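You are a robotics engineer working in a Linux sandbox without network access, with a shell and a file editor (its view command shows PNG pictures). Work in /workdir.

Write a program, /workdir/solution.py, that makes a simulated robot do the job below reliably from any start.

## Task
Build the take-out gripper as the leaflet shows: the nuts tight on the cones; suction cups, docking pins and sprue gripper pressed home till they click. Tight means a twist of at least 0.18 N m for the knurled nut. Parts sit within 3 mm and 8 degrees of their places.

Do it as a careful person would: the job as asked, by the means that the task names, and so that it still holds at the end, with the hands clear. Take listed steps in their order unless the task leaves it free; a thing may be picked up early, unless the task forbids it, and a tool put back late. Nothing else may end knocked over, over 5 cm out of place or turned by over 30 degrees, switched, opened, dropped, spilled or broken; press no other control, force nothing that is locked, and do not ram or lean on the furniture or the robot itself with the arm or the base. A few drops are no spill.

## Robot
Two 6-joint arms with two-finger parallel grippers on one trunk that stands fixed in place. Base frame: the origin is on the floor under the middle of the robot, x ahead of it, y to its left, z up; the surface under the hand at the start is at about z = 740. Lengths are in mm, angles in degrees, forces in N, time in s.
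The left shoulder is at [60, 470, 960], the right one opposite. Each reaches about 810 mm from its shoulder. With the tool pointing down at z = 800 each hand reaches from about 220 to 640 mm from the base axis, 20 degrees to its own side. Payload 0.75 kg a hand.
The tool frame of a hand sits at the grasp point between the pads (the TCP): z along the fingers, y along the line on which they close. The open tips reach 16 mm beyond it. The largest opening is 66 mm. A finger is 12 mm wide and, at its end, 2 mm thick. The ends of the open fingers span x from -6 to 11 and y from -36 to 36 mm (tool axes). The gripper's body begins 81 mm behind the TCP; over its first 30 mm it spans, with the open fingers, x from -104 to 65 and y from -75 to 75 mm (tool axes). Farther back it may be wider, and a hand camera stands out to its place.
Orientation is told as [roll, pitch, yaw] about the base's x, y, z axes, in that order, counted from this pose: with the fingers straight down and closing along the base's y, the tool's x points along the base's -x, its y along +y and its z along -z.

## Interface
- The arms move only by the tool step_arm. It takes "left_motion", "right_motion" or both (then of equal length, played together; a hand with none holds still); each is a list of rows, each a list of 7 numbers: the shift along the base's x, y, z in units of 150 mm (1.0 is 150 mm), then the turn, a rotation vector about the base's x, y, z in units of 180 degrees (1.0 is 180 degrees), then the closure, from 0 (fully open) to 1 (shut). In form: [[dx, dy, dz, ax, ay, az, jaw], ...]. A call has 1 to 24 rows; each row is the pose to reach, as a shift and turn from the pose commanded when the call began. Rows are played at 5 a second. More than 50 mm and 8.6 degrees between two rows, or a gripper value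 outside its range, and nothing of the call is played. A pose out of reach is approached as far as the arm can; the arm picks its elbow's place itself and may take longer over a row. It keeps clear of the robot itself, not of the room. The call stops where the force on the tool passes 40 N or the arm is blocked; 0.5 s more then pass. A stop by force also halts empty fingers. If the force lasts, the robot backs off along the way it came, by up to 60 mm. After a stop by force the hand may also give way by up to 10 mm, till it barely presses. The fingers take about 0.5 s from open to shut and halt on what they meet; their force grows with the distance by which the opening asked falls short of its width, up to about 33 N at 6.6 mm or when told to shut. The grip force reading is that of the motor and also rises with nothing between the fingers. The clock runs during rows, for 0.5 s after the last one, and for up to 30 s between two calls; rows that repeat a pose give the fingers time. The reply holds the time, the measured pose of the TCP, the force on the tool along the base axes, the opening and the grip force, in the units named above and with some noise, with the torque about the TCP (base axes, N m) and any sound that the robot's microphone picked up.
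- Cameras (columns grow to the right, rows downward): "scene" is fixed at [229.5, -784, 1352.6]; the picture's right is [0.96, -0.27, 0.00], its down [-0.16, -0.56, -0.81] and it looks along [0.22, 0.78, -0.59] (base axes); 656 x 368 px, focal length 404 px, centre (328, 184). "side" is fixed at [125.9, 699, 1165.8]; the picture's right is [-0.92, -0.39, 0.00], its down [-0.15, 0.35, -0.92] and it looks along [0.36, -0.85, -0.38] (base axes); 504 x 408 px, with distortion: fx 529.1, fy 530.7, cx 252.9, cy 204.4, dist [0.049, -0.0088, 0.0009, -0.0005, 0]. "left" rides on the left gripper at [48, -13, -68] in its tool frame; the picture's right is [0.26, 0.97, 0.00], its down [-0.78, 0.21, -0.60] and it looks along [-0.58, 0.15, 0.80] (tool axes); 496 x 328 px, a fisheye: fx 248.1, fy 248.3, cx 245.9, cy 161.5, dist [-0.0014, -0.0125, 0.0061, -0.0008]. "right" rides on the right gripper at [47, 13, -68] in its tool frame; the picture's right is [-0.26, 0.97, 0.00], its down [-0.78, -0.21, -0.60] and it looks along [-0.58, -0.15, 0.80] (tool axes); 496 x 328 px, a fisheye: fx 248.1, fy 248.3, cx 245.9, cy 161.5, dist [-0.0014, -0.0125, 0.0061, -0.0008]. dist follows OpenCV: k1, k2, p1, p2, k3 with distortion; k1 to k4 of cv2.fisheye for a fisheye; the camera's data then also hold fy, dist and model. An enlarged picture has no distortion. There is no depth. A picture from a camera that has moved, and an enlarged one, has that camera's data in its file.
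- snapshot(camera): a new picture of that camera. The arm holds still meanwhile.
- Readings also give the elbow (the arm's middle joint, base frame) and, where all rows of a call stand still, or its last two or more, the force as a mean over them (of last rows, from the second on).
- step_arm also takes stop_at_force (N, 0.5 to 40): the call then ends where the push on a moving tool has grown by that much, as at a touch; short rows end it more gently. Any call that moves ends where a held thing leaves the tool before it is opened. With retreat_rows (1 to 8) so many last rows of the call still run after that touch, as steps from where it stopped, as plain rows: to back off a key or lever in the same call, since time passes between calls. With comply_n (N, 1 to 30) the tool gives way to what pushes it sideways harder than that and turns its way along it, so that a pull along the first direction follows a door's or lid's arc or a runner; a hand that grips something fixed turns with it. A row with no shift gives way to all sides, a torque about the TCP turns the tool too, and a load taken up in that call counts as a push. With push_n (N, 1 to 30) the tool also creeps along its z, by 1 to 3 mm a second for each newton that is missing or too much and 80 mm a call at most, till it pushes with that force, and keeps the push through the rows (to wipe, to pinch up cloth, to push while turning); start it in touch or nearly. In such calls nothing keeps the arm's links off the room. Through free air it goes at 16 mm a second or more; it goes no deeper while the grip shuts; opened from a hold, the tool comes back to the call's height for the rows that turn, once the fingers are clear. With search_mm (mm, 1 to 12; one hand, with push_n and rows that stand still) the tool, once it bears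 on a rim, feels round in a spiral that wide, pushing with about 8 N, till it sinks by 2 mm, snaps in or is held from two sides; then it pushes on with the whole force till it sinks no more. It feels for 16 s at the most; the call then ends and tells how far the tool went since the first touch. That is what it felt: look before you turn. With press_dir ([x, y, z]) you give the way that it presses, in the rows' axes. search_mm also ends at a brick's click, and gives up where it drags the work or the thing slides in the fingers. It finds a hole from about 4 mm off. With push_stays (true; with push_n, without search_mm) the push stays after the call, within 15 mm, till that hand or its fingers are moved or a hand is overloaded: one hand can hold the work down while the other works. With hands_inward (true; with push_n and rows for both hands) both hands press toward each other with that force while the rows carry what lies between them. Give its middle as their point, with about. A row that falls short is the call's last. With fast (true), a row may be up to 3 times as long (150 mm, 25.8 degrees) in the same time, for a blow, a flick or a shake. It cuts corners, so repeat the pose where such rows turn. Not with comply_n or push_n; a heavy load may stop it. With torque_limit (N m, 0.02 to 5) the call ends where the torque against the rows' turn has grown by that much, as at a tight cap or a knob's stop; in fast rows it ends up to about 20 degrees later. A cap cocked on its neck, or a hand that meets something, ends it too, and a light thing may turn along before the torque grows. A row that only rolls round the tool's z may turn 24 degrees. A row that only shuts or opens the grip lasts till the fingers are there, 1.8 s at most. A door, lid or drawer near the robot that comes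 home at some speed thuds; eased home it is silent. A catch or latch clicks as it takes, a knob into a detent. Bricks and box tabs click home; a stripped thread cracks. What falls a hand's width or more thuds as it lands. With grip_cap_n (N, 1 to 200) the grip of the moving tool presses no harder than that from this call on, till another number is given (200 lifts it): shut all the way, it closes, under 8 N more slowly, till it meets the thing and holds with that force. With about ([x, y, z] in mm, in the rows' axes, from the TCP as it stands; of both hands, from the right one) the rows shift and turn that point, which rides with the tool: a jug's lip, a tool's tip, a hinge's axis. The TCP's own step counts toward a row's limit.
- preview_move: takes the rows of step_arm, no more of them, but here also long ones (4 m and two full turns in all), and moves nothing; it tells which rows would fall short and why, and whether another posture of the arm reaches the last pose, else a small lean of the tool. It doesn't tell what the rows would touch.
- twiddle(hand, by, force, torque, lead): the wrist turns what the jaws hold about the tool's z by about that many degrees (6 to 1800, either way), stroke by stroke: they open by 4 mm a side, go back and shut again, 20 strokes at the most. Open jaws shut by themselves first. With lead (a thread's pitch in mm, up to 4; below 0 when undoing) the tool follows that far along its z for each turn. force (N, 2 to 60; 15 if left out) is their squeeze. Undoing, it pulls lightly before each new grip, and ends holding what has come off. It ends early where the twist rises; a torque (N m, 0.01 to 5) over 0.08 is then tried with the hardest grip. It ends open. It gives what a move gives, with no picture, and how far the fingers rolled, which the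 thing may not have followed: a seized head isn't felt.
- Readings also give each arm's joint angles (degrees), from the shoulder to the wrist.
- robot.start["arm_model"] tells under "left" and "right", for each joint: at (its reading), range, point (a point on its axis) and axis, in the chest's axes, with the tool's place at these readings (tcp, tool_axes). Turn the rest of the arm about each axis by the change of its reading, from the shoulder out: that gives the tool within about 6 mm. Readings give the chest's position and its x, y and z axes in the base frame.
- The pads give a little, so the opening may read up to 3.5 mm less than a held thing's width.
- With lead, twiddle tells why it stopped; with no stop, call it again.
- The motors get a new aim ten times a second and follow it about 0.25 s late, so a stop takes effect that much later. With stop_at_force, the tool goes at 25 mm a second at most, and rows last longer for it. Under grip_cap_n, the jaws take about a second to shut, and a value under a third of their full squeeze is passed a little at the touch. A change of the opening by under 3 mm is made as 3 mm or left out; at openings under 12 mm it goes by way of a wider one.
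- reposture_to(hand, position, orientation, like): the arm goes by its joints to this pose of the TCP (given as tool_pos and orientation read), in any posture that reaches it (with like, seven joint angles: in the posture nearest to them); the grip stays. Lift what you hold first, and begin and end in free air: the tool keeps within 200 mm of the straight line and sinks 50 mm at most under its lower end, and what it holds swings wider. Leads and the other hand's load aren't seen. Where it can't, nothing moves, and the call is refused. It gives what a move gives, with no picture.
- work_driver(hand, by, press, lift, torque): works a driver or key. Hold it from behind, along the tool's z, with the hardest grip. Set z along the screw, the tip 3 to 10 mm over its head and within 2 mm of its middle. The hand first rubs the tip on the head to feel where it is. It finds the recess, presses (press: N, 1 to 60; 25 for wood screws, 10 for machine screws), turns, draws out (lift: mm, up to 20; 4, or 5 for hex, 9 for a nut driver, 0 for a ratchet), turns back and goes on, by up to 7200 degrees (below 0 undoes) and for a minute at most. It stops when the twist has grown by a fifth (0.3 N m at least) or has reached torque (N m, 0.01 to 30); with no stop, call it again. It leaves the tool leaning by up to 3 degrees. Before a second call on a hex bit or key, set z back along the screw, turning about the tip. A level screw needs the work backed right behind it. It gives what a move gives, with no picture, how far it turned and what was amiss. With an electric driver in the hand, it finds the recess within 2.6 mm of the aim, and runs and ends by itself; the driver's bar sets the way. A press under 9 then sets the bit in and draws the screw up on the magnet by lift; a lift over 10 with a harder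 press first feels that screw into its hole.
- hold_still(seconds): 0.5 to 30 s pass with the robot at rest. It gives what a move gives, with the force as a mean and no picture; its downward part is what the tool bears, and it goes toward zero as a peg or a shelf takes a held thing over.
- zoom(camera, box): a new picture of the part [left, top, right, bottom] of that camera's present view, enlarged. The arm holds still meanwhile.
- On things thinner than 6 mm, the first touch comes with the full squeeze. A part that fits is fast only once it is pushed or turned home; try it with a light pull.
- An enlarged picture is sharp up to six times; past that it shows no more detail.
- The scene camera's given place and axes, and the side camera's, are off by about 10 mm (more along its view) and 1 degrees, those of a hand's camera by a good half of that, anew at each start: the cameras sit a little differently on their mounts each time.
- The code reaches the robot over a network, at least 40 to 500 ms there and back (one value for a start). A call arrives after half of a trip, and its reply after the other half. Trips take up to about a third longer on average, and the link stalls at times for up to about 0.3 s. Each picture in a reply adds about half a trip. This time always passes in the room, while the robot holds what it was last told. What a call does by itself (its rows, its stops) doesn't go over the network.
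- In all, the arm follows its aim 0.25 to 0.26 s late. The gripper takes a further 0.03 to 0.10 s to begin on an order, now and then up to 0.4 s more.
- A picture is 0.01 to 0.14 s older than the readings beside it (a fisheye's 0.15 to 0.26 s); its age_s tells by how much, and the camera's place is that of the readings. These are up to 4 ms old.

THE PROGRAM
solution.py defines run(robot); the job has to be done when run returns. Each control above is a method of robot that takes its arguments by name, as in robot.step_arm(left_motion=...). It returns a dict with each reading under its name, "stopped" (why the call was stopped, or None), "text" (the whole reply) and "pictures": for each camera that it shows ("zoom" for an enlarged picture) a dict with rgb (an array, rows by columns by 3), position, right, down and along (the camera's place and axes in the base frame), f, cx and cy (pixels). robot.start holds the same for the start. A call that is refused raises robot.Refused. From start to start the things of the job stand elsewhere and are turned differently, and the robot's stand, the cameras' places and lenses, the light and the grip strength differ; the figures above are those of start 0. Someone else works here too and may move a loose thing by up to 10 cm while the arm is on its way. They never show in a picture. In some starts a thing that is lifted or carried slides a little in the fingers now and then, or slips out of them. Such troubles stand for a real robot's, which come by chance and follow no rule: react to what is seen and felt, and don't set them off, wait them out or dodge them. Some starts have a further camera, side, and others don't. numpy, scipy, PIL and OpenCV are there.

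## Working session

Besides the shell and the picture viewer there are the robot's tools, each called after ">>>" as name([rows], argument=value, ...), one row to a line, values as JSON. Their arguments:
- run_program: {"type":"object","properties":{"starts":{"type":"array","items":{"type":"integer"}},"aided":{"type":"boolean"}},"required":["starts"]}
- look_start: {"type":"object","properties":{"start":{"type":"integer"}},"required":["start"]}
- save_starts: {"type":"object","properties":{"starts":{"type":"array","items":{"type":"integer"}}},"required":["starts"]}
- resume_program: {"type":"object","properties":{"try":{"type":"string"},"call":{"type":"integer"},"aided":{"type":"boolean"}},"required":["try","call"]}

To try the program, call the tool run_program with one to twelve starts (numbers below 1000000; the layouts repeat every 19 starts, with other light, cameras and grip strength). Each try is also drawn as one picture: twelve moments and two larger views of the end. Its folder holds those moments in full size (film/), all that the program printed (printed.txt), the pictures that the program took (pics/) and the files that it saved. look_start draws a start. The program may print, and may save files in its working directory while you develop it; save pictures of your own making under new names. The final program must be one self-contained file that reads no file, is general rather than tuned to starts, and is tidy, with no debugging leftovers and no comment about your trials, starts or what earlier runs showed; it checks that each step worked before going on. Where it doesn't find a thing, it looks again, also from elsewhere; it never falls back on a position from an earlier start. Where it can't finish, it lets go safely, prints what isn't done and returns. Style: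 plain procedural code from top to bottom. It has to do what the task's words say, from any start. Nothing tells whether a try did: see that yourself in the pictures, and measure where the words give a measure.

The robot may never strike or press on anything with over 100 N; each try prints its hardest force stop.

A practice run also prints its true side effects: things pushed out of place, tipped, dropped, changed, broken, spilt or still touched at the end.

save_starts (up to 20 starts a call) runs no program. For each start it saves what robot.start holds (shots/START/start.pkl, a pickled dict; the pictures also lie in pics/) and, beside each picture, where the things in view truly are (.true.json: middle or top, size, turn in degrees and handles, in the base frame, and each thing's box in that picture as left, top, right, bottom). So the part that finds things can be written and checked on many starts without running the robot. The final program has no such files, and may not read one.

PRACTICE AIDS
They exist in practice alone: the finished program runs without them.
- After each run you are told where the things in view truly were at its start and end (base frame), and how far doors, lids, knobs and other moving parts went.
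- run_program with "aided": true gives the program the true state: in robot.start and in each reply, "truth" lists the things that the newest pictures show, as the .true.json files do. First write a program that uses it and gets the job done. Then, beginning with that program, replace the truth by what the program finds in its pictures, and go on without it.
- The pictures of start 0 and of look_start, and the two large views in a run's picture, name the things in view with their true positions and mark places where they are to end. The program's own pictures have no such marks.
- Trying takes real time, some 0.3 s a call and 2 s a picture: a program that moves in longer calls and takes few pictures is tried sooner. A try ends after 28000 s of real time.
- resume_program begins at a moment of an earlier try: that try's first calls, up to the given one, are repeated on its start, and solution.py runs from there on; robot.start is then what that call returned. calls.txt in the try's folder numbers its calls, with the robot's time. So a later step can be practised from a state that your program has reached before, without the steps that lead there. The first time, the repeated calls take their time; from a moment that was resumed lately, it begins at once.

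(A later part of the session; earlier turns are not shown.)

>>> run_program(starts=[0])

```text
start 0: the program ran to its end; ended at 10 s after 10 calls; force stops 0; side effects: none; picture: runs/003_start0/film.png
truly, at the start (base frame, mm): stand-off cone middle [544.0, -21.0, 751.0], turned 9.0 degrees; stand-off cone middle [269.0, -59.0, 751.0], turned -110.0 degrees; stand-off cone middle [339.0, -5.0, 751.0], turned 125.0 degrees; stand-off cone middle [447.0, 83.0, 751.0], turned 43.0 degrees; knurled nut middle [338.0, 92.0, 747.0], turned 1.0 degrees; suction cup middle [284.0, -378.0, 753.0], turned 76.0 degrees; knurled nut middle [489.0, 278.0, 747.0], turned -138.0 degrees; suction cup middle [441.0, -408.0, 753.0], turned -148.0 degrees; knurled nut middle [394.0, 240.0, 747.0], turned -170.0 degrees; suction cup middle [474.0, -216.0, 753.0], turned 97.0 degrees; knurled nut middle [377.0, -307.0, 747.0], turned -78.0 degrees; suction cup middle [547.0, -176.0, 753.0], turned 80.0 degrees; docking pin middle [320.0, -140.0, 786.0], turned -90.0 degrees; docking pin middle [320.0, -200.0, 786.0], turned -90.0 degrees; sprue gripper middle [388.0, -202.0, 780.0], turned -132.0 degrees; leaflet middle [738.0, -60.0, 873.0], turned -91.0 degrees
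truly, at the end (base frame, mm): stand-off cone middle [544.0, -21.0, 751.0], turned 9.0 degrees; stand-off cone middle [269.0, -59.0, 751.0], turned -110.0 degrees; stand-off cone middle [339.0, -5.0, 751.0], turned 125.0 degrees; stand-off cone middle [447.0, 83.0, 751.0], turned 43.0 degrees; knurled nut middle [338.0, 92.0, 747.0], turned 1.0 degrees; suction cup middle [284.0, -378.0, 753.0], turned 76.0 degrees; knurled nut middle [489.0, 278.0, 747.0], turned -138.0 degrees; suction cup middle [441.0, -408.0, 753.0], turned -148.0 degrees; knurled nut middle [394.0, 240.0, 747.0], turned -170.0 degrees; suction cup middle [474.0, -216.0, 753.0], turned 97.0 degrees; knurled nut middle [377.0, -307.0, 747.0], turned -78.0 degrees; suction cup middle [547.0, -176.0, 753.0], turned 80.0 degrees; docking pin middle [320.0, -140.0, 786.0], turned -90.0 degrees; docking pin middle [320.0, -200.0, 786.0], turned -90.0 degrees; sprue gripper middle [388.0, -202.0, 780.0], turned -132.0 degrees; leaflet middle [738.0, -60.0, 873.0], turned -91.0 degrees
_tool_pos', 'right_orientation', 'right_contact_force', 'right_ft_torque', 'right_finger_gap', 'right_grip_force', 'right_joint angles', 'right_elbow', "right joints allow a turn about the tool's z of", 'chest position', 'chest axes']
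1.4281857013702393
 time_s: 7.5
left_tool_pos: [318.5, 153.1, 1067.4]
left_orientation: [0.9, 0.9, -0.2]
left_contact_force: [0.0, -0.3, 0.5]
left_mean force: [0.24, -0.56, 0.36]
left_ft_torque: [0.05, 0.01, 0.04]
left_finger_gap: 66.1
left_grip_force: 0.0
left_joint angles: [50.7, 10.7, 0.0, 74.8, 0.1, 95.7, 50.5]
left_elbow: [132.0, 381.0, 1244.1]
right_tool_pos: [386.2, -114.1, 935.0]
right_orientation: [-1.1, 1.1, 0.5]
right_contact_force: [-3.9, -3.9, 0.4]
right_mean force: [-3.89, -4.39, -0.62]
right_ft_torque: [-0.05, 0.01, 0.1]
right_finger_gap: 66.1
right_grip_force: 0.1
right_joint angles: [47.5, 28.2, 0.0, 73.6, 0.1, 79.8, 46.9]
right_elbow: [191.0, -327.0, 1195.9]
chest position: [0.0, -0.0, 960.1]
chest axes: [[1.0, 0.0, 0.0], [0.0, 1.0, 0.0], [0.0, 0.0, 1.0]] {} ['stopped', 'time_s', 'left_tool_pos', 'left_orientation', 'left_contact_force', 'left_mean force', 'left_ft_torque', 'left_finger_gap', 'left_grip_force', 'left_joint angles', 'left_elbow', 'right_tool_pos', 'right_orientation', 'right_contact_force', 'right_mean force', 'right_ft_torque', 'right_finger_gap', 'right_grip_force', 'right_joint angles', 'right_elbow', 'chest position', 'chest axes']
1.99139404296875
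{'stopped': None, 'text': 'right hand would fall short: row 3 (row 3: the arm is stretched; short by 178.0 mm and 105.0 degrees; no clear posture reaches the last pose from here)', 'right hand would fall short': 'row 3 (row 3: the arm is stretched; short by 178.0 mm and 105.0 degrees; no clear posture reaches the last pose from here)', 'pictures': {}}
0.628126859664917
 1.46 times; it has an f, cx and cy of its own {'zoom': (496, 496, 3)} ['stopped', '1.46 times; it has an f, cx and cy of its own']
1.608278512954712
 13.66 times; it has an f, cx and cy of its own {'zoom': (408, 504, 3)} ['stopped', '13.66 times; it has an f, cx and cy of its own']
1.7223823070526123
 0.47 times; it has an f, cx and cy of its own {'zoom': (496, 496, 3)} ['stopped', '0.47 times; it has an f, cx and cy of its own']
1.7474637031555176
{'position': array([ 339.3,  -99.6, 1003.6]), 'right': array([ 0.2458,  0.969 , -0.0227]), 'down': array([ 0.7887, -0.1862,  0.586 ]), 'along': array([ 0.5636, -0.1619, -0.81  ]), 'f': 115.7, 'cx': 247.8, 'cy': 247.8, 'age_s': 0.174}
```

```bash
cd /workdir; d=$(ls -d runs/* | tail -1); echo $d; cat $d/printed.txt; ls $d/pics; cat $d/calls.txt
```

```text
runs/003_start0
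 time_s: 1.0
left_tool_pos: [318.8, 153.6, 1067.4]
left_orientation: [1.1, 0.8, -0.2]
left_contact_force: [-0.7, 0.7, -0.4]
left_mean force: [-0.64, 0.47, -0.63]
left_ft_torque: [-0.11, 0.0, -0.02]
left_finger_gap: 66.1
left_grip_force: 0.1
left_joint angles: [50.7, 10.7, 0.0, 74.8, 0.0, 95.8, 50.5]
left_elbow: [132.0, 381.0, 1244.1]
right_tool_pos: [365.9, -200.3, 1025.6]
right_orientation: [-0.9, 1.1, 0.4]
right_contact_force: [-1.5, -0.7, -0.3]
right_mean force: [-1.0, -0.7, -0.49]
right_ft_torque: [0.01, -0.03, -0.05]
right_finger_gap: 66.1
right_grip_force: 0.0
right_joint angles: [41.4, 10.5, 0.0, 83.1, 0.1, 87.8, 41.0]
right_elbow: [144.8, -395.1, 1243.9]
right joints allow a turn about the tool's z of: [130.0, -210.0]
chest position: [0.0, -0.0, 960.1]
chest axes: [[1.0, 0.0, 0.0], [0.0, 1.0, 0.0], [0.0, 0.0, 1.0]] {} ['stopped', 'time_s', 'left_tool_pos', 'left_orientation', 'left_contact_force', 'left_mean force', 'left_ft_torque', 'left_finger_gap', 'left_grip_force', 'left_joint angles', 'left_elbow', 'right_tool_pos', 'right_orientation', 'right_contact_force', 'right_mean force', 'right_ft_torque', 'right_finger_gap', 'right_grip_force', 'right_joint angles', 'right_elbow', "right joints allow a turn about the tool's z of", 'chest position', 'chest axes']
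0.8663437366485596
 time_s: 2.9
left_tool_pos: [318.8, 153.5, 1067.4]
left_orientation: [1.1, 0.8, -0.2]
left_contact_force: [0.0, 1.0, -1.3]
left_mean force: [-0.42, 0.62, -0.6]
left_ft_torque: [-0.04, -0.01, -0.03]
left_finger_gap: 66.1
left_grip_force: 0.0
left_joint angles: [50.7, 10.7, 0.0, 74.8, 0.0, 95.8, 50.5]
left_elbow: [132.0, 381.0, 1244.1]
right_tool_pos: [365.8, -199.5, 1025.6]
right_orientation: [-0.6, 1.0, 0.3]
right_contact_force: [1.1, 0.7, 0.1]
right_mean force: [0.19, 0.45, 0.28]
right_ft_torque: [-0.06, 0.0, -0.04]
right_finger_gap: 0.0
right_grip_force: 24.0
right_joint angles: [41.4, 10.5, 0.0, 83.1, 0.2, 87.6, 41.0]
right_elbow: [144.8, -395.1, 1243.9]
right joints allow a turn about the tool's z of: [130.0, -210.0]
chest position: [0.0, -0.0, 960.1]
chest axes: [[1.0, 0.0, 0.0], [0.0, 1.0, 0.0], [0.0, 0.0, 1.0]] {} ['stopped', 'time_s', 'left_tool_pos', 'left_orientation', 'left_contact_force', 'left_mean force', 'left_ft_torque', 'left_finger_gap', 'left_grip_force', 'left_joint angles', 'left_elbow', 'right_tool_pos', 'right_orientation', 'right_contact_force', 'right_mean force', 'right_ft_torque', 'right_finger_gap', 'right_grip_force', 'right_joint angles', 'right_elbow', "right joints allow a turn about the tool's z of", 'chest position', 'chest axes']
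1.355280876159668
 taken {'right': (328, 496, 3)} ['stopped', 'taken']
1.6426596641540527
 2.64 times; it has an f, cx and cy of its own {'zoom': (496, 496, 3)} ['stopped', '2.64 times; it has an f, cx and cy of its own']
1.3625118732452393
 time_s: 5.6
left_tool_pos: [318.5, 153.1, 1067.4]
left_orientation: [0.9, 0.9, -0.2]
left_contact_force: [0.1, -0.1, 0.7]
left_ft_torque: [0.06, 0.04, -0.01]
left_finger_gap: 66.1
left_grip_force: 0.1
left_joint angles: [50.7, 10.7, 0.0, 74.8, 0.1, 95.8, 50.5]
left_elbow: [132.0, 381.0, 1244.1]
right_tool_pos: [385.4, -115.2, 935.1]
right_orientation: [-1.2, 1.2, 0.6]
right_contact_force: [-4.1, -3.9, -0.4]
right_ft_torque: [-0.05, 0.01, 0.08]
right_finger_gap: 66.1
right_grip_force: 0.0
right_joint angles: [47.5, 28.1, 0.0, 73.8, 0.1, 79.8, 46.8]
right_elbow: [191.2, -326.9, 1197.0]
right joints allow a turn about the tool's z of: [120.0, -220.0]
chest position: [0.0, -0.0, 960.1]
chest axes: [[1.0, 0.0, 0.0], [0.0, 1.0, 0.0], [0.0, 0.0, 1.0]] {} ['stopped', 'time_s', 'left_tool_pos', 'left_orientation', 'left_contact_force', 'left_ft_torque', 'left_finger_gap', 'left_grip_force', 'left_joint angles', 'left_elbow', 'right_tool_pos', 'right_orientation', 'right_contact_force', 'right_ft_torque', 'right_finger_gap', 'right_grip_force', 'right_joint angles', 'right_elbow', "right joints allow a turn about the tool's z of", 'chest position', 'chest axes']
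1.4281857013702393
 time_s: 7.5
left_tool_pos: [318.5, 153.1, 1067.4]
left_orientation: [0.9, 0.9, -0.2]
left_contact_force: [0.0, -0.3, 0.5]
left_mean force: [0.24, -0.56, 0.36]
left_ft_torque: [0.05, 0.01, 0.04]
left_finger_gap: 66.1
left_grip_force: 0.0
left_joint angles: [50.7, 10.7, 0.0, 74.8, 0.1, 95.7, 50.5]
left_elbow: [132.0, 381.0, 1244.1]
right_tool_pos: [386.2, -114.1, 935.0]
right_orientation: [-1.1, 1.1, 0.5]
right_contact_force: [-3.9, -3.9, 0.4]
right_mean force: [-3.89, -4.39, -0.62]
right_ft_torque: [-0.05, 0.01, 0.1]
right_finger_gap: 66.1
right_grip_force: 0.1
right_joint angles: [47.5, 28.2, 0.0, 73.6, 0.1, 79.8, 46.9]
right_elbow: [191.0, -327.0, 1195.9]
chest position: [0.0, -0.0, 960.1]
chest axes: [[1.0, 0.0, 0.0], [0.0, 1.0, 0.0], [0.0, 0.0, 1.0]] {} ['stopped', 'time_s', 'left_tool_pos', 'left_orientation', 'left_contact_force', 'left_mean force', 'left_ft_torque', 'left_finger_gap', 'left_grip_force', 'left_joint angles', 'left_elbow', 'right_tool_pos', 'right_orientation', 'right_contact_force', 'right_mean force', 'right_ft_torque', 'right_finger_gap', 'right_grip_force', 'right_joint angles', 'right_elbow', 'chest position', 'chest axes']
1.99139404296875
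{'stopped': None, 'text': 'right hand would fall short: row 3 (row 3: the arm is stretched; short by 178.0 mm and 105.0 degrees; no clear posture reaches the last pose from here)', 'right hand would fall short': 'row 3 (row 3: the arm is stretched; short by 178.0 mm and 105.0 degrees; no clear posture reaches the last pose from here)', 'pictures': {}}
0.628126859664917
 1.46 times; it has an f, cx and cy of its own {'zoom': (496, 496, 3)} ['stopped', '1.46 times; it has an f, cx and cy of its own']
1.608278512954712
 13.66 times; it has an f, cx and cy of its own {'zoom': (408, 504, 3)} ['stopped', '13.66 times; it has an f, cx and cy of its own']
1.7223823070526123
 0.47 times; it has an f, cx and cy of its own {'zoom': (496, 496, 3)} ['stopped', '0.47 times; it has an f, cx and cy of its own']
1.7474637031555176
{'position': array([ 339.3,  -99.6, 1003.6]), 'right': array([ 0.2458,  0.969 , -0.0227]), 'down': array([ 0.7887, -0.1862,  0.586 ]), 'along': array([ 0.5636, -0.1619, -0.81  ]), 'f': 115.7, 'cx': 247.8, 'cy': 247.8, 'age_s': 0.174}
000_left.json
000_left.png
000_right.json
000_right.png
000_scene.json
000_scene.png
000_side.json
000_side.png
003_right.json
003_right.png
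004_zoom.json
004_zoom.png
009_zoom.json
009_zoom.png
010_zoom.json
010_zoom.png
011_zoom.json
011_zoom.png
1 1.0 s step_arm
2 2.9 s step_arm
3 3.3 s snapshot
4 3.9 s zoom
5 5.6 s step_arm
6 7.5 s hold_still
7 7.9 s preview_move
8 8.2 s zoom
9 8.8 s zoom
10 9.4 s zoom
```

```bash
cd /workdir; cat > mont.py <<'E'
import sys,cv2,numpy as np
def mont(fs,out,cols=3,size=None,label=True):
    ims=[cv2.imread(f) if isinstance(f,str) else f for f in fs]
    if size: ims=[cv2.resize(i,(size,int(size*i.shape[0]/i.shape[1])),interpolation=cv2.INTER_AREA) for i in ims]
    H=max(i.shape[0] for i in ims);W=max(i.shape[1] for i in ims)
    o=[]
    for f,i in zip(fs,ims):
        i=cv2.copyMakeBorder(i,0,H-i.shape[0]+2,0,W-i.shape[1]+2,0)
        if label and isinstance(f,str): cv2.putText(i,f.split('/')[-1][:-4],(3,14),0,0.45,(0,255,255),1)
        o.append(i)
    while len(o)%cols:o.append(o[0]*0)
    cv2.imwrite(out,np.vstack([np.hstack(o[k:k+cols]) for k in range(0,len(o),cols)]))
if __name__=='__main__':
    mont(sys.argv[3:],'v/a.png',int(sys.argv[1]),int(sys.argv[2]) or None)
E
d=runs/003_start0/pics; python3 mont.py 3 0 $d/000_right.png $d/003_right.png $d/004_zoom.png $d/009_zoom.png $d/010_zoom.png $d/011_zoom.png
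```

```text
(no output)
```

View /workdir/v/a.png

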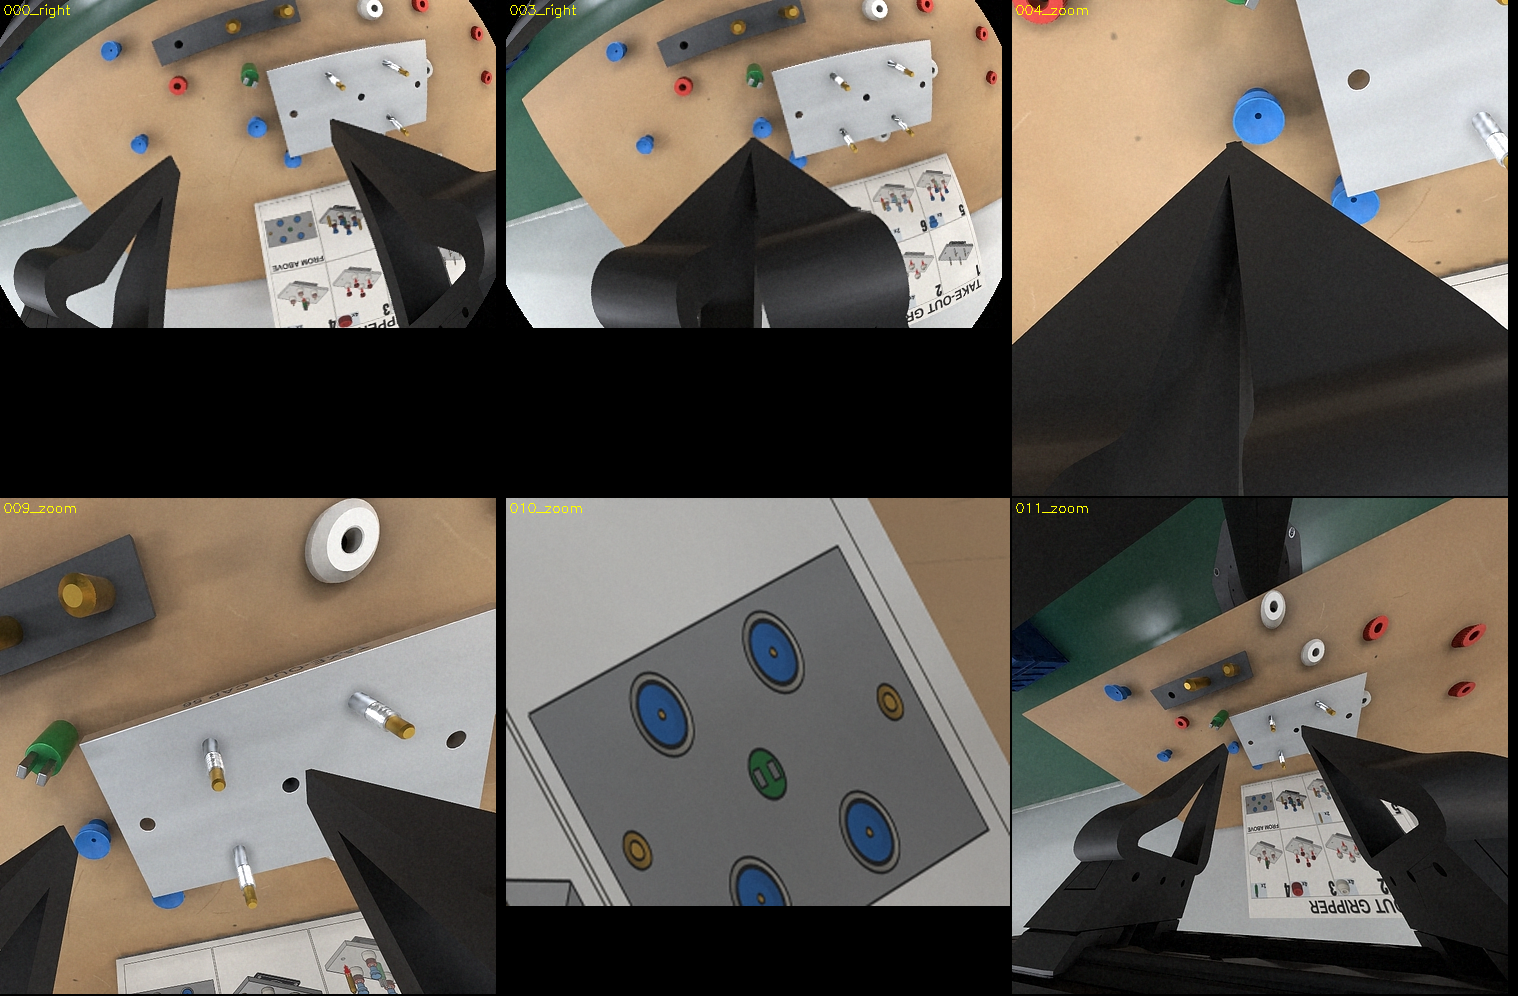

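```bash
cd /workdir; cat > solution.py <<'E'
import numpy as np, cv2, time, pickle
from scipy.spatial.transform import Rotation as Ro
R0=np.diag([-1.,1,-1])
LOG=[]
def pose(r,h):
    return np.array(r[h+'_tool_pos'],float), Ro.from_euler('xyz',r[h+'_orientation'],degrees=True).as_matrix()@R0
def run(robot):
    S={'r':robot.start}
    cmd={h:pose(robot.start,h) for h in ('left','right')}
    def go(h,p,R,jaw=0,hold=0,tag=''):
        p0,Rc=cmd[h]
        d=np.array(p,float)-p0; w=Ro.from_matrix(R@Rc.T).as_rotvec(degrees=True)
        n=int(max(1,np.ceil(np.linalg.norm(d)/40),np.ceil(np.linalg.norm(w)/8)))
        rows=[[*(d*k/n/150),*(w*k/n/180),jaw] for k in list(range(1,n+1))+[n]*hold]
        r=robot.step_arm(**{h+'_motion':[[float(x) for x in q] for q in rows]})
        cmd[h]=(np.array(p,float),R); S['r']=r
        LOG.append(dict(tag=tag,h=h,cmd=cmd[h],r={k:v for k,v in r.items() if k!='text'}))
        return r
    def ori(y,ro=0,pi=0): return Ro.from_euler('xyz',[ro,pi,y],degrees=True).as_matrix()@R0
    def pic(h,box):
        r=robot.zoom(camera=h,box=box)
        LOG.append(dict(tag='pic',h=h,pic=r['pictures']['zoom'],r={k:v for k,v in S['r'].items() if k!='text'}))
    LOG.append(dict(tag='start',r=robot.start))
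    go('left',[300,400,1050],ori(0))
    h='right'
    P=np.array([450,-60,950.])
    go(h,P,ori(0),hold=2)
    for ax in range(3):
        for s in [0,2,4,6,8,10,11,12,10,8,6,4,2,0,-2,-4,-5,-6,0]:
            e=np.zeros(3);e[ax]=s
            go(h,P+e,ori(0),tag='step%d'%ax)
    for p,y,ro,pi in [([450,-60,1050],0,0,0),([480,-60,980],0,0,0),([480,-60,900],0,0,0),([450,-120,920],-40,0,0),([450,-160,950],-90,0,0),([450,20,950],50,0,0),([450,40,950],90,0,0),([400,-60,950],140,0,0),([450,-250,950],60,0,0),([350,-250,900],60,0,0),([550,-200,920],90,0,0),([400,100,950],0,0,0),([300,-60,950],0,0,0),([450,-60,950],0,15,0),([450,-60,950],0,0,15)]:
        go(h,p,ori(y,ro,pi),hold=2,tag='big')
        pic(h,[70,0,420,250])
    go(h,[300,-400,1050],ori(0))
    h='left'
    for p,y,ro,pi in [([450,-60,1050],0,0,0),([480,-60,980],0,0,0),([480,-60,900],0,0,0),([450,-120,920],-40,0,0),([450,-160,950],-90,0,0),([450,20,950],50,0,0),([450,40,950],90,0,0),([450,200,950],-60,0,0),([350,200,900],-60,0,0),([550,150,920],-90,0,0),([300,-60,950],0,0,0)]:
        go(h,p,ori(y,ro,pi),hold=2,tag='big')
        pic(h,[70,0,420,250])
    pickle.dump(LOG,open('log.pkl','wb'))
E
```

```text
(no output)
```

>>> run_program(starts=[0,19,38])

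```text
start 0: the program ran to its end; ended at 152 s after 112 calls; force stops 1, the hardest at 48 N; side effects: none; picture: runs/004_start0/film.png
truly, at the start (base frame, mm): stand-off cone middle [544.0, -21.0, 751.0], turned 9.0 degrees; stand-off cone middle [269.0, -59.0, 751.0], turned -110.0 degrees; stand-off cone middle [339.0, -5.0, 751.0], turned 125.0 degrees; stand-off cone middle [447.0, 83.0, 751.0], turned 43.0 degrees; knurled nut middle [338.0, 92.0, 747.0], turned 1.0 degrees; suction cup middle [284.0, -378.0, 753.0], turned 76.0 degrees; knurled nut middle [489.0, 278.0, 747.0], turned -138.0 degrees; suction cup middle [441.0, -408.0, 753.0], turned -148.0 degrees; knurled nut middle [394.0, 240.0, 747.0], turned -170.0 degrees; suction cup middle [474.0, -216.0, 753.0], turned 97.0 degrees; knurled nut middle [377.0, -307.0, 747.0], turned -78.0 degrees; suction cup middle [547.0, -176.0, 753.0], turned 80.0 degrees; docking pin middle [320.0, -140.0, 786.0], turned -90.0 degrees; docking pin middle [320.0, -200.0, 786.0], turned -90.0 degrees; sprue gripper middle [388.0, -202.0, 780.0], turned -132.0 degrees; leaflet middle [738.0, -60.0, 873.0], turned -91.0 degrees
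truly, at the end (base frame, mm): stand-off cone middle [269.0, -59.0, 751.0], turned -110.0 degrees; stand-off cone middle [339.0, -5.0, 751.0], turned 125.0 degrees; stand-off cone middle [447.0, 83.0, 751.0], turned 43.0 degrees; knurled nut middle [338.0, 92.0, 747.0], turned 1.0 degrees; suction cup middle [284.0, -378.0, 753.0], turned 76.0 degrees; knurled nut middle [489.0, 278.0, 747.0], turned -138.0 degrees; suction cup middle [441.0, -408.0, 753.0], turned -148.0 degrees; knurled nut middle [394.0, 240.0, 747.0], turned -170.0 degrees; suction cup middle [474.0, -216.0, 753.0], turned 97.0 degrees; knurled nut middle [377.0, -307.0, 747.0], turned -78.0 degrees; suction cup middle [547.0, -176.0, 753.0], turned 80.0 degrees; docking pin middle [320.0, -140.0, 786.0], turned -90.0 degrees; docking pin middle [320.0, -200.0, 786.0], turned -90.0 degrees; sprue gripper middle [388.0, -202.0, 780.0], turned -132.0 degrees

start 19: the program ran to its end; ended at 138 s after 112 calls; force stops 1, the hardest at 46 N; side effects: none; picture: runs/004_start19/film.png
truly, at the start (base frame, mm): stand-off cone middle [544.0, -21.0, 751.0], turned 9.0 degrees; stand-off cone middle [269.0, -59.0, 751.0], turned -110.0 degrees; stand-off cone middle [339.0, -5.0, 751.0], turned 125.0 degrees; stand-off cone middle [447.0, 83.0, 751.0], turned 43.0 degrees; knurled nut middle [338.0, 92.0, 747.0], turned 1.0 degrees; suction cup middle [284.0, -378.0, 753.0], turned 76.0 degrees; knurled nut middle [489.0, 278.0, 747.0], turned -138.0 degrees; suction cup middle [441.0, -408.0, 753.0], turned -148.0 degrees; knurled nut middle [394.0, 240.0, 747.0], turned -170.0 degrees; suction cup middle [474.0, -216.0, 753.0], turned 97.0 degrees; knurled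 nut middle [377.0, -307.0, 747.0], turned -78.0 degrees; suction cup middle [547.0, -176.0, 753.0], turned 80.0 degrees; docking pin middle [320.0, -140.0, 786.0], turned -90.0 degrees; docking pin middle [320.0, -200.0, 786.0], turned -90.0 degrees; sprue gripper middle [388.0, -202.0, 780.0], turned -132.0 degrees
truly, at the end (base frame, mm): stand-off cone middle [544.0, -21.0, 751.0], turned 9.0 degrees; stand-off cone middle [269.0, -59.0, 751.0], turned -110.0 degrees; stand-off cone middle [339.0, -5.0, 751.0], turned 125.0 degrees; stand-off cone middle [447.0, 83.0, 751.0], turned 43.0 degrees; knurled nut middle [338.0, 92.0, 747.0], turned 1.0 degrees; suction cup middle [284.0, -378.0, 753.0], turned 76.0 degrees; knurled nut middle [489.0, 278.0, 747.0], turned -138.0 degrees; suction cup middle [441.0, -408.0, 753.0], turned -148.0 degrees; knurled nut middle [394.0, 240.0, 747.0], turned -170.0 degrees; suction cup middle [474.0, -216.0, 753.0], turned 97.0 degrees; knurled nut middle [377.0, -307.0, 747.0], turned -78.0 degrees; suction cup middle [547.0, -176.0, 753.0], turned 80.0 degrees; docking pin middle [320.0, -140.0, 786.0], turned -90.0 degrees; docking pin middle [320.0, -200.0, 786.0], turned -90.0 degrees; sprue gripper middle [388.0, -202.0, 780.0], turned -132.0 degrees

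start 38: the program ran to its end; ended at 135 s after 112 calls; force stops 1, the hardest at 47 N; side effects: none; picture: runs/004_start38/film.png
truly, at the start (base frame, mm): stand-off cone middle [544.0, -21.0, 751.0], turned 9.0 degrees; stand-off cone middle [269.0, -59.0, 751.0], turned -110.0 degrees; stand-off cone middle [339.0, -5.0, 751.0], turned 125.0 degrees; stand-off cone middle [447.0, 83.0, 751.0], turned 43.0 degrees; knurled nut middle [338.0, 92.0, 747.0], turned 1.0 degrees; suction cup middle [284.0, -378.0, 753.0], turned 76.0 degrees; knurled nut middle [489.0, 278.0, 747.0], turned -138.0 degrees; suction cup middle [441.0, -408.0, 753.0], turned -148.0 degrees; knurled nut middle [394.0, 240.0, 747.0], turned -170.0 degrees; suction cup middle [474.0, -216.0, 753.0], turned 97.0 degrees; knurled nut middle [377.0, -307.0, 747.0], turned -78.0 degrees; suction cup middle [547.0, -176.0, 753.0], turned 80.0 degrees; docking pin middle [320.0, -140.0, 786.0], turned -90.0 degrees; docking pin middle [320.0, -200.0, 786.0], turned -90.0 degrees; sprue gripper middle [388.0, -202.0, 780.0], turned -132.0 degrees; leaflet middle [738.0, -60.0, 873.0], turned -91.0 degrees
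truly, at the end (base frame, mm): stand-off cone middle [544.0, -21.0, 751.0], turned 9.0 degrees; stand-off cone middle [269.0, -59.0, 751.0], turned -110.0 degrees; stand-off cone middle [339.0, -5.0, 751.0], turned 125.0 degrees; stand-off cone middle [447.0, 83.0, 751.0], turned 43.0 degrees; knurled nut middle [338.0, 92.0, 747.0], turned 1.0 degrees; suction cup middle [284.0, -378.0, 753.0], turned 76.0 degrees; knurled nut middle [489.0, 278.0, 747.0], turned -138.0 degrees; suction cup middle [441.0, -408.0, 753.0], turned -148.0 degrees; knurled nut middle [394.0, 240.0, 747.0], turned -170.0 degrees; suction cup middle [474.0, -216.0, 753.0], turned 97.0 degrees; knurled nut middle [377.0, -307.0, 747.0], turned -78.0 degrees; suction cup middle [547.0, -176.0, 753.0], turned 80.0 degrees; docking pin middle [320.0, -140.0, 786.0], turned -90.0 degrees; docking pin middle [320.0, -200.0, 786.0], turned -90.0 degrees; sprue gripper middle [388.0, -202.0, 780.0], turned -132.0 degrees
```

```bash
cd /workdir; ls runs runs/*/ | tail -40; ls
```

```text
film
film.png
pics
printed.txt
solution.py

runs/003_start0/:
calls.txt
film
film.png
pics
printed.txt
solution.py

runs/004_start0/:
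calls.txt
film
film.png
log.pkl
pics
printed.txt
solution.py

runs/004_start19/:
calls.txt
film
film.png
log.pkl
pics
printed.txt
solution.py

runs/004_start38/:
calls.txt
film
film.png
log.pkl
pics
printed.txt
solution.py
mont.py
pics
runs
shots
solution.py
start0
v
```

```bash
cd /workdir; cat > kin.py <<'E'
import numpy as np
from scipy.spatial.transform import Rotation as Ro
R0=np.diag([-1.,1,-1])
J=[0,1,3,4,5,6]
def pose(r,h):
    return np.array(r[h+'_tool_pos'],float), Ro.from_euler('xyz',r[h+'_orientation'],degrees=True).as_matrix()@R0
def rot(v):
    import cv2
    return cv2.Rodrigues(np.asarray(v,float))[0]
def logr(R): return Ro.from_matrix(R).as_rotvec()
class Arm:
    def __init__(s,start,h):
        m=start['arm_model'][h]
        s.at=np.radians(np.array(m['at'])[J]); s.pt=np.array(m['point'])[J]+[0,0,960]; s.ax=np.array(m['axis'])[J]
        s.ax/=np.linalg.norm(s.ax,axis=1)[:,None]
        s.tcp=np.array(m['tcp'])+[0,0,960]; U,_,V=np.linalg.svd(np.array(m['tool_axes']).T); s.R=U@V
    def fk(s,q,jac=False):
        R=np.eye(3);t=np.zeros(3);A=[];P=[]
        for k in range(6):
            A.append(R@s.ax[k]);P.append(R@s.pt[k]+t)
            Q=rot(s.ax[k]*(q[k]-s.at[k])); t=t+R@(s.pt[k]-Q@s.pt[k]); R=R@Q
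        p=R@s.tcp+t
        if jac:
            A=np.array(A);P=np.array(P)
            return p,R@s.R,np.vstack([np.cross(A,p-P).T,A.T])
        return p,R@s.R
    def ik(s,p,R,q):
        q=np.array(q,float)
        for i in range(20):
            p1,R1,Jm=s.fk(q,True)
            e=np.r_[p-p1,logr(R@R1.T)]
            dq=np.linalg.solve(Jm,e); q+=dq
            if abs(dq).max()<1e-7:break
        return q
def joints(r,h): return np.radians(np.array(r[h+'_joint angles'])[J])
E
cat > /tmp/a.py <<'E'
import pickle,sys
sys.path.insert(0,'/workdir')
from kin import *
np.set_printoptions(precision=2,suppress=True,linewidth=200)
L=pickle.load(open(sys.argv[1]+'/log.pkl','rb'))
st=L[0]['r']; A={h:Arm(st,h) for h in('left','right')}
for e in L[1:]:
    if e['tag']=='pic':continue
    h=e['h'];r=e['r'];p,R=pose(r,h);q=joints(r,h)
    qm=A[h].ik(p,R,q);qc=A[h].ik(*e['cmd'],q)
    print(e['tag'],h[0],e['cmd'][0],p-e['cmd'][0],np.degrees(qm-q).round(1),'lag',np.degrees(qc-qm),r[h+'_contact_force'],r['stopped'] or '')
E
python3 /tmp/a.py runs/004_start0
```

```text
 l [ 300.  400. 1050.] [ 0.5 -1.   2.8] [ 0.1  0.  -0.  -0.  -0.1  0.1] lag [ 0.09 -0.2   0.7  -0.34 -0.61 -0.1 ] [2.5, -1.7, 1.4] 
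 r [450. -60. 950.] [-0.6 -3.5 -1.6] [ 0.  -0.1  0.1 -0.  -0.1  0.1] lag [ 0.18  1.25 -2.69  0.07  1.22  0.29] [-6.3, -6.8, -1.6] 
step0 r [450. -60. 950.] [-0.6 -3.4 -1.5] [ 0.1 -0.   0.  -0.  -0.   0.1] lag [ 0.17  1.21 -2.59  0.07  1.17  0.28] [-6.1, -7.3, -1.3] 
step0 r [452. -60. 950.] [-1.5 -2.4 -2.6] [ 0.   0.1 -0.1 -0.   0.  -0. ] lag [ 0.04  1.07 -2.55  0.06  1.12  0.15] [-6.9, -6.7, -2.1] 
step0 r [454. -60. 950.] [-2.1 -0.9 -2.2] [-0.1 -0.1  0.2 -0.  -0.1 -0. ] lag [-0.11  1.05 -2.43  0.07  1.17 -0.  ] [-6.7, -7.1, -1.6] 
step0 r [456. -60. 950.] [-3.   0.3 -3.4] [ 0.   0.1 -0.2 -0.   0.  -0. ] lag [-0.26  0.84 -2.28  0.06  1.09 -0.15] [-6.8, -7.4, -1.9] 
step0 r [458. -60. 950.] [-3.4  1.5 -2.8] [ 0.  -0.1  0.1 -0.  -0.1  0.1] lag [-0.37  0.85 -2.2   0.07  1.14 -0.26] [-7.3, -6.2, -1.0] 
step0 r [460. -60. 950.] [-3.9  1.4 -2.4] [-0.  -0.2  0.3 -0.  -0.2  0. ] lag [-0.4   1.36 -3.12  0.07  1.55 -0.39] [-7.2, -6.4, -1.4] 
step0 r [461. -60. 950.] [-3.1  1.6 -3.4] [-0.   0.3 -0.6 -0.   0.3 -0.1] lag [-0.36  0.65 -1.95  0.07  0.94 -0.24] [-6.3, -6.2, -1.7] 
step0 r [462. -60. 950.] [-3.3  2.  -3. ] [ 0.1 -0.  -0.  -0.  -0.1  0. ] lag [-0.4   1.15 -2.86  0.07  1.5  -0.28] [-5.7, -5.1, 0.0] 
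step0 r [460. -60. 950.] [-1.2  2.1 -5.4] [ 0.1  0.2 -0.3 -0.1  0.2  0. ] lag [-0.28 -0.44 -0.2   0.14  0.35 -0.15] [3.0, 4.1, 0.3] 
step0 r [458. -60. 950.] [ -0.4   0.7 -15.8] [ 0.1  0.3 -0.4 -0.1  0.2  0.1] lag [-0.12 -1.29 -0.57  0.12  0.59 -0.09] [6.9, 5.7, 1.3] 
step0 r [456. -60. 950.] [  1.   -0.4 -15.7] [ 0.   0.  -0.1 -0.   0.   0. ] lag [ 0.08 -1.64  0.13  0.05  0.17  0.1 ] [7.4, 8.3, 0.4] 
step0 r [454. -60. 950.] [  1.5  -1.8 -14.9] [ 0.  -0.  -0.  -0.1  0.1  0.1] lag [ 0.19 -1.13 -0.72  0.12  0.57  0.22] [9.5, 7.9, 1.3] 
step0 r [452. -60. 950.] [  2.2  -2.5 -15.4] [-0.  -0.  -0.  -0.1  0.   0. ] lag [ 0.29 -1.11 -0.86  0.12  0.69  0.32] [8.1, 8.2, 1.8] 
step0 r [450. -60. 950.] [  2.5  -1.8 -15.1] [ 0.1  0.  -0.1 -0.1  0.1 -0. ] lag [ 0.27 -1.54  0.02  0.12  0.24  0.39] [9.0, 8.2, 1.9] 
step0 r [448. -60. 950.] [  2.4  -2.5 -15.4] [ 0.1 -0.  -0.  -0.1  0.1  0.1] lag [ 0.31 -1.22 -0.65  0.11  0.6   0.33] [8.4, 8.0, 0.7] 
step0 r [446. -60. 950.] [  2.6  -1.7 -15.4] [ 0.  -0.1  0.   0.1 -0.  -0. ] lag [ 0.3  -1.46 -0.21  0.04  0.46  0.41] [7.9, 8.4, 0.4] 
step0 r [445. -60. 950.] [  2.   -2.4 -14.5] [ 0.   0.  -0.2  0.   0.1  0.1] lag [ 0.28 -1.18 -0.56  0.11  0.46  0.3 ] [8.3, 8.7, 1.1] 
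step0 r [444. -60. 950.] [  2.8  -2.4 -14.5] [ 0.   0.1 -0.2  0.   0.1  0.1] lag [ 0.34 -1.44 -0.07  0.11  0.24  0.36] [9.0, 9.0, 1.8] 
step0 r [450. -60. 950.] [-1.7 -0.8 -4.5] [ 0.   0.1 -0.2  0.   0.1  0.1] lag [-0.12  0.47 -1.76  0.13  0.87 -0.1 ] [-6.2, -6.7, -1.1] 
step1 r [450. -60. 950.] [-1.6 -0.8 -3.7] [ 0.  -0.  -0.1  0.1 -0.   0.1] lag [-0.08  0.51 -1.69  0.06  0.82 -0.07] [-6.5, -6.3, -2.3] 
step1 r [450. -58. 950.] [-0.7 -1.8 -2.4] [ 0.   0.1 -0.   0.  -0.   0.1] lag [ 0.03  0.66 -1.73  0.14  0.78  0.05] [-7.1, -7.7, -2.5] 
step1 r [450. -56. 950.] [ 0.5 -2.2 -3.4] [ 0.  -0.   0.1  0.1 -0.2  0.1] lag [ 0.17  0.67 -1.95  0.07  1.06  0.18] [-6.8, -7.1, -1.4] 
step1 r [450. -54. 950.] [ 1.4 -3.4 -3.2] [ 0.   0.1 -0.2  0.1  0.1  0.1] lag [ 0.32  0.61 -1.8   0.06  0.83  0.33] [-6.9, -7.1, -2.0] 
step1 r [450. -52. 950.] [ 1.4 -3.1 -2.9] [ 0.   0.1 -0.1  0.   0.1  0. ] lag [ 0.27  0.73 -1.98  0.14  0.97  0.3 ] [-6.3, -7.8, -1.2] 
step1 r [450. -50. 950.] [ 1.6 -3.4 -2.9] [ 0.   0.2 -0.3  0.   0.2  0. ] lag [ 0.3   1.04 -2.61  0.14  1.28  0.33] [-6.6, -6.8, -1.4] 
step1 r [450. -49. 950.] [ 1.6 -3.1 -2.6] [-0.   0.3 -0.6  0.   0.3  0. ] lag [ 0.28  0.97 -2.43  0.14  1.17  0.31] [-5.5, -5.7, -1.7] 
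step1 r [450. -48. 950.] [ 1.6 -2.8 -3.1] [-0.   0.3 -0.6  0.   0.3  0. ] lag [ 0.26  1.22 -3.03  0.14  1.52  0.3 ] [-4.0, -5.1, -0.4] 
step1 r [450. -50. 950.] [  1.1  -1.3 -11.1] [-0.   0.1 -0.2  0.1  0.1  0. ] lag [ 0.15 -0.04 -2.09  0.05  1.35  0.17] [5.0, 4.5, 0.9] 
step1 r [450. -52. 950.] [  0.1  -0.1 -15.7] [-0.   0.1 -0.1  0.   0.1  0. ] lag [-0.02 -1.11 -0.9   0.1   0.73  0.01] [6.6, 7.6, -0.2] 
step1 r [450. -54. 950.] [ -1.    0.6 -16.4] [-0.  -0.   0.   0.  -0.1  0. ] lag [-0.15 -0.93 -1.39  0.1   1.04 -0.12] [7.3, 8.5, 1.1] 
step1 r [450. -56. 950.] [ -1.5   2.  -16. ] [-0.  -0.   0.1  0.  -0.1  0. ] lag [-0.28 -1.46 -0.28  0.1   0.47 -0.26] [7.4, 8.3, 1.1] 
step1 r [450. -58. 950.] [ -2.    2.8 -14.9] [ 0.1  0.1 -0.2 -0.   0.  -0. ] lag [-0.4  -1.56  0.11  0.17  0.24 -0.37] [7.2, 8.4, 0.7] 
step1 r [450. -60. 950.] [ -1.9   2.3 -15.2] [-0.   0.1 -0.1  0.   0.  -0. ] lag [-0.34 -1.5  -0.08  0.1   0.3  -0.31] [8.6, 9.2, 0.5] 
step1 r [450. -62. 950.] [ -2.1   2.  -15.2] [ 0.   0.1 -0.3  0.   0.1 -0. ] lag [-0.33 -1.31 -0.44  0.11  0.47 -0.31] [7.6, 9.2, 0.5] 
step1 r [450. -64. 950.] [ -2.4   2.7 -15.5] [-0.1  0.  -0.1  0.   0.1 -0. ] lag [-0.4  -1.45 -0.24  0.11  0.41 -0.39] [8.4, 8.4, 1.7] 
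step1 r [450. -65. 950.] [ -2.7   2.2 -15. ] [-0.  -0.   0.1  0.  -0.1  0. ] lag [-0.39 -1.21 -0.61  0.11  0.54 -0.37] [7.6, 9.0, 1.4] 
step1 r [450. -66. 950.] [ -3.1   2.5 -14.9] [ 0.   0.   0.1  0.  -0.1  0.1] lag [-0.44 -1.19 -0.63  0.11  0.54 -0.43] [7.8, 8.3, 0.8] 
step1 r [450. -60. 950.] [-0.8 -1.8 -3. ] [-0.  -0.   0.1  0.1 -0.1  0. ] lag [ 0.04  0.8  -2.1   0.07  1.09  0.05] [-6.8, -7.4, -2.1] 
step2 r [450. -60. 950.] [-0.7 -1.8 -3.1] [-0.   0.  -0.2 -0.   0.1  0. ] lag [ 0.03  0.65 -1.83  0.14  0.9   0.05] [-7.4, -7.7, -1.9] 
step2 r [450. -60. 952.] [-0.7 -1.5 -2.3] [ 0.   0.1 -0.2 -0.   0.1  0.1] lag [ 0.01  0.51 -1.41  0.14  0.62  0.03] [-7.2, -7.2, -1.9] 
step2 r [450. -60. 954.] [-0.6 -1.4 -3.4] [ 0.   0.  -0.  -0.   0.1  0.1] lag [ 0.01  0.55 -1.71  0.14  0.88  0.03] [-6.6, -7.3, -2.7] 
step2 r [450. -60. 956.] [-0.2 -1.1 -3.2] [ 0.   0.1 -0.1 -0.   0.   0. ] lag [ 0.01  0.29 -1.18  0.14  0.6   0.04] [-6.8, -6.3, -2.1] 
step2 r [450. -60. 958.] [-0.1 -0.8 -2.6] [ 0.   0.  -0.1 -0.   0.1  0.1] lag [ 0.    0.09 -0.67  0.14  0.3   0.03] [-7.0, -7.5, -1.7] 
step2 r [450. -60. 960.] [-0.4 -1.  -4.6] [ 0.   0.1 -0.3  0.   0.2  0.1] lag [-0.01  0.26 -1.4   0.13  0.71  0.02] [-4.1, -4.9, -1.2] 
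step2 r [450. -60. 961.] [-0.6 -1.2 -5.5] [ 0.  -0.1  0.1  0.  -0.1  0.1] lag [-0.01  0.57 -2.17  0.13  1.17  0.02] [-5.3, -6.1, -1.4] 
step2 r [450. -60. 962.] [-0.3 -0.9 -3.3] [ 0.   0.1 -0.3 -0.   0.2  0.1] lag [-0.01  0.38 -1.37  0.14  0.71  0.02] [-2.5, -2.7, -0.5] 
step2 r [450. -60. 960.] [ 0.2 -0.4 -1.4] [ 0.  -0.   0.1 -0.  -0.1  0.1] lag [-0.01  0.28 -0.81  0.14  0.53  0.02] [-0.2, -1.4, 0.9] 
step2 r [450. -60. 958.] [ 0.  -0.6 -5. ] [ 0.  -0.1  0.2 -0.  -0.1  0.1] lag [-0.01  0.22 -1.38  0.14  0.88  0.02] [3.3, 4.5, 0.9] 
step2 r [450. -60. 956.] [ 0.4 -0.1 -4.3] [ 0.  -0.  -0.   0.1 -0.   0.1] lag [ 0.01 -0.12 -0.61  0.07  0.51  0.02] [4.3, 4.0, 1.8] 
step2 r [450. -60. 954.] [ 0.5 -0.1 -6.2] [ 0.   0.2 -0.3  0.   0.2  0.1] lag [-0.   -0.44 -0.36  0.13  0.37  0.02] [2.9, 2.5, 2.2] 
step2 r [450. -60. 952.] [-0.2 -0.4 -8.7] [ 0.1 -0.2  0.4  0.  -0.3  0.1] lag [-0.03 -0.15 -1.39  0.13  0.98 -0.01] [5.8, 5.5, 1.8] 
step2 r [450. -60. 950.] [ 0.2 -0.2 -8.1] [ 0.  -0.1  0.1  0.  -0.1 -0. ] lag [-0.02 -0.45 -0.7   0.13  0.59  0.1 ] [5.7, 4.9, 1.9] 
step2 r [450. -60. 948.] [ 0.6  0.2 -7.1] [ 0.  -0.1  0.1  0.  -0.  -0. ] lag [-0.02 -0.58 -0.26  0.13  0.42  0.1 ] [4.3, 5.0, 0.6] 
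step2 r [450. -60. 946.] [ 0.8  0.3 -7.5] [ 0.  -0.   0.1  0.  -0.1 -0. ] lag [-0.01 -0.68 -0.15  0.13  0.4   0.11] [5.1, 5.7, 1.9] 
step2 r [450. -60. 945.] [ 0.3 -0.3 -9.8] [ 0.  -0.1  0.2  0.  -0.1 -0. ] lag [-0.   -0.67 -0.62  0.13  0.58  0.12] [5.6, 6.2, 1.0] 
step2 r [450. -60. 944.] [ 0.3 -0.2 -8.8] [ 0.  -0.1  0.1  0.  -0.  -0. ] lag [-0.01 -0.77 -0.24  0.13  0.29  0.11] [2.0, 2.9, 0.3] 
step2 r [450. -60. 950.] [ -0.9  -1.2 -12.4] [ 0.   0.  -0.   0.  -0.1  0.1] lag [-0.02 -0.43 -1.58  0.11  0.87 -0.  ] [-3.3, -3.0, -1.5] 
big r [ 450.  -60. 1050.] [  0.1  -0.1 -74.2] [-0.   0.2 -0.5 -0.   0.3 -0. ] lag [   -0.04   710.89 -1434.24     0.15   723.35     0.12] [-2.2, -2.4, -0.4] 
big r [480. -60. 980.] [ -2.   -1.2 -73.2] [ 0.  -0.2  0.4 -0.  -0.3 -0.1] lag [  -0.1  -388.04  753.8     0.18 -365.75   -0.35] [-3.5, -3.3, 0.3] 
big r [480. -60. 900.] [ -2.6  -2.  -72.6] [-0.  -0.   0.1 -0.  -0.1 -0. ] lag [ -0.09   2.46 -18.74   0.14  16.57  -0.3 ] [-1.8, -0.9, 1.3] 
big r [ 450. -120.  920.] [ -5.8  -1.4 -85.1] [-0.1 -0.   0.  -0.  -0.  -0.1] lag [-0.66 -4.98 -7.83  0.96 11.42 -0.5 ] [5.2, 5.8, -1.3] 
big r [ 450. -160.  950.] [ -4.9  -1.  -82.7] [ 0.   0.1 -0.1 -0.   0.  -0. ] lag [-0.86 -5.12 -7.52  1.54 10.31 -0.78] [2.8, 1.9, -1.4] 
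big r [450.  20. 950.] [  0.3 -40.9 -73.1] [-0.   0.  -0.1 -0.1  0.1  0. ] lag [   2.59 -254.27  501.92   -1.43 -247.39  -24.39] [-2.0, -2.2, 0.8] 
big r [450.  40. 950.] [ -0.6 -61.4 -76.2] [-0.   0.4 -0.8  0.1  0.4  0. ] lag [   3.71  343.11 -697.56   -0.49  354.2   -61.37] [-1.4, -2.4, 0.4] 
big r [400. -60. 950.] [ -6.6 -57.9 -82.6] [ 0.  -0.1  0.  -0.  -0.1  0.1] lag [  4.23   5.46 -25.85  -1.22  18.69 -59.85] [5.0, 5.0, -1.0] 
big r [ 450. -250.  950.] [ -4.7 -57.  -78.1] [-0.   0.1  0.  -0.  -0.  -0.1] lag [  6.66  -0.75 -14.96  -0.41  15.08 -56.84] [4.4, 2.3, -1.2] 
big r [ 350. -250.  900.] [ -3.5 -58.5 -71.7] [ 0.  -0.  -0.  -0.1  0.1  0.1] lag [  7.86  -3.18 -12.65  -0.21  15.67 -56.19] [2.8, 2.4, -1.5] 
big r [ 550. -200.  920.] [ -7.8 -57.3 -75.5] [-0.  -0.1  0.2  0.1 -0.1 -0. ] lag [  5.48   4.86 -23.73  -1.19  18.61 -58.65] [-5.7, -2.6, 0.0] 
big r [400. 100. 950.] [  75.8 -232.6  -89.3] [-0.1  0.   0.   0.  -0.1 -0. ] lag [   19.13 -1036.75  2060.96     2.71 -1029.57   -15.02] [0.5, 0.2, 6.0] stopped in row 9 (right hand): the force on the tool passed its limit at 48 N (the readings are from after the stop); the commanded pose is now the measured one
big r [300. -60. 950.] [  77.7 -227.3  -86.5] [-0.  0.  0.  0. -0.  0.] lag [ 28.24  10.02 -34.04   3.23  19.87  -7.24] [3.8, 3.2, -1.5] 
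big r [450. -60. 950.] [  74.6 -227.8  -86.3] [ 0.   0.  -0.  -0.   0.1  0. ] lag [ 25.52   3.68 -22.9   -0.65   9.94  -5.09] [-5.4, -1.0, -0.8] 
big r [450. -60. 950.] [  77.9 -231.   -86.3] [-0.1 -0.1  0.   0.  -0.  -0. ] lag [  51.34  303.62 -700.03 -122.37  370.14  151.99] [-8.0, -3.3, -0.4] 
 r [ 300. -400. 1050.] [  80.6 -226.7  -87. ] [0.  0.  0.  0.1 0.  0. ] lag [ 40.16 -23.4    7.35   4.03  15.33   5.12] [4.1, -0.7, 0.3] 
big l [ 450.  -60. 1050.] [-41.8 127.3  -3.9] [ 0.  -0.7  1.4  0.  -0.8  0. ] lag [   4.54  388.35 -769.19   -0.09  380.49    5.08] [-2.5, 2.6, -0.1] 
big l [480. -60. 980.] [-43.5 126.6 -10.3] [-0.   0.1 -0.2 -0.   0.2  0. ] lag [  4.64  12.69 -19.98  -0.03   6.58   4.44] [5.1, -5.8, 2.8] 
big l [480. -60. 900.] [-45.1 127.8 -11.2] [ 0.  -0.  -0.  -0.1  0.   0.1] lag [    4.58  1828.65 -3654.83     0.03  1825.25     4.49] [5.7, -4.9, 0.6] 
big l [ 450. -120.  920.] [-42.8 131.3  -6.1] [ 0.1 -0.   0.  -0.   0.  -0. ] lag [   3.88 -771.32 1548.08   -0.66 -777.32    3.  ] [-0.8, 1.2, -0.3] 
big l [ 450. -160.  950.] [-42.7 163.9 -30.2] [ 0.   0.  -0.1 -0.   0.  -0. ] lag [    5.54  1068.26 -2133.83    -2.83  1064.56   -38.33] [-2.6, 2.5, 0.9] 
big l [450.  20. 950.] [-45.8 160.2 -32.9] [ 0.  -0.1  0.1 -0.  -0.1  0.1] lag [   8.46 -317.53  636.73    1.26 -320.86  -31.7 ] [3.5, -3.9, 0.1] 
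big l [450.  40. 950.] [-44.6 159.6 -31.4] [0.  0.  0.  0.  0.  0.1] lag [  9.27  39.73 -77.59   1.09  35.43 -30.64] [4.5, -4.1, 0.7] 
big l [450. 200. 950.] [-45.6 159.8 -27.6] [ 0.1 -0.   0.1 -0.1 -0.1  0.1] lag [ 17.32  18.14 -32.53  -0.75  13.46 -22.97] [4.7, -1.8, 0.0] 
big l [350. 200. 900.] [-44.2 161.9 -22.6] [-0.  0. -0.  0.  0.  0.] lag [ 19.68  18.42 -29.66  -0.82  10.77 -20.31] [3.3, -1.1, -0.7] 
big l [550. 150. 920.] [-49.4 161.9 -27. ] [ 0.   0.   0.  -0.1 -0.   0. ] lag [ 13.83  37.38 -74.77  -1.06  36.09 -26.04] [-5.4, 1.6, 0.3] 
big l [300. -60. 950.] [-45.3 165.1 -26.3] [-0.   0.  -0.   0.  -0.1 -0.1] lag [    3.34 -2832.88  5671.52     0.85 -2839.19   -36.84] [-2.4, 4.2, -0.9] 
```

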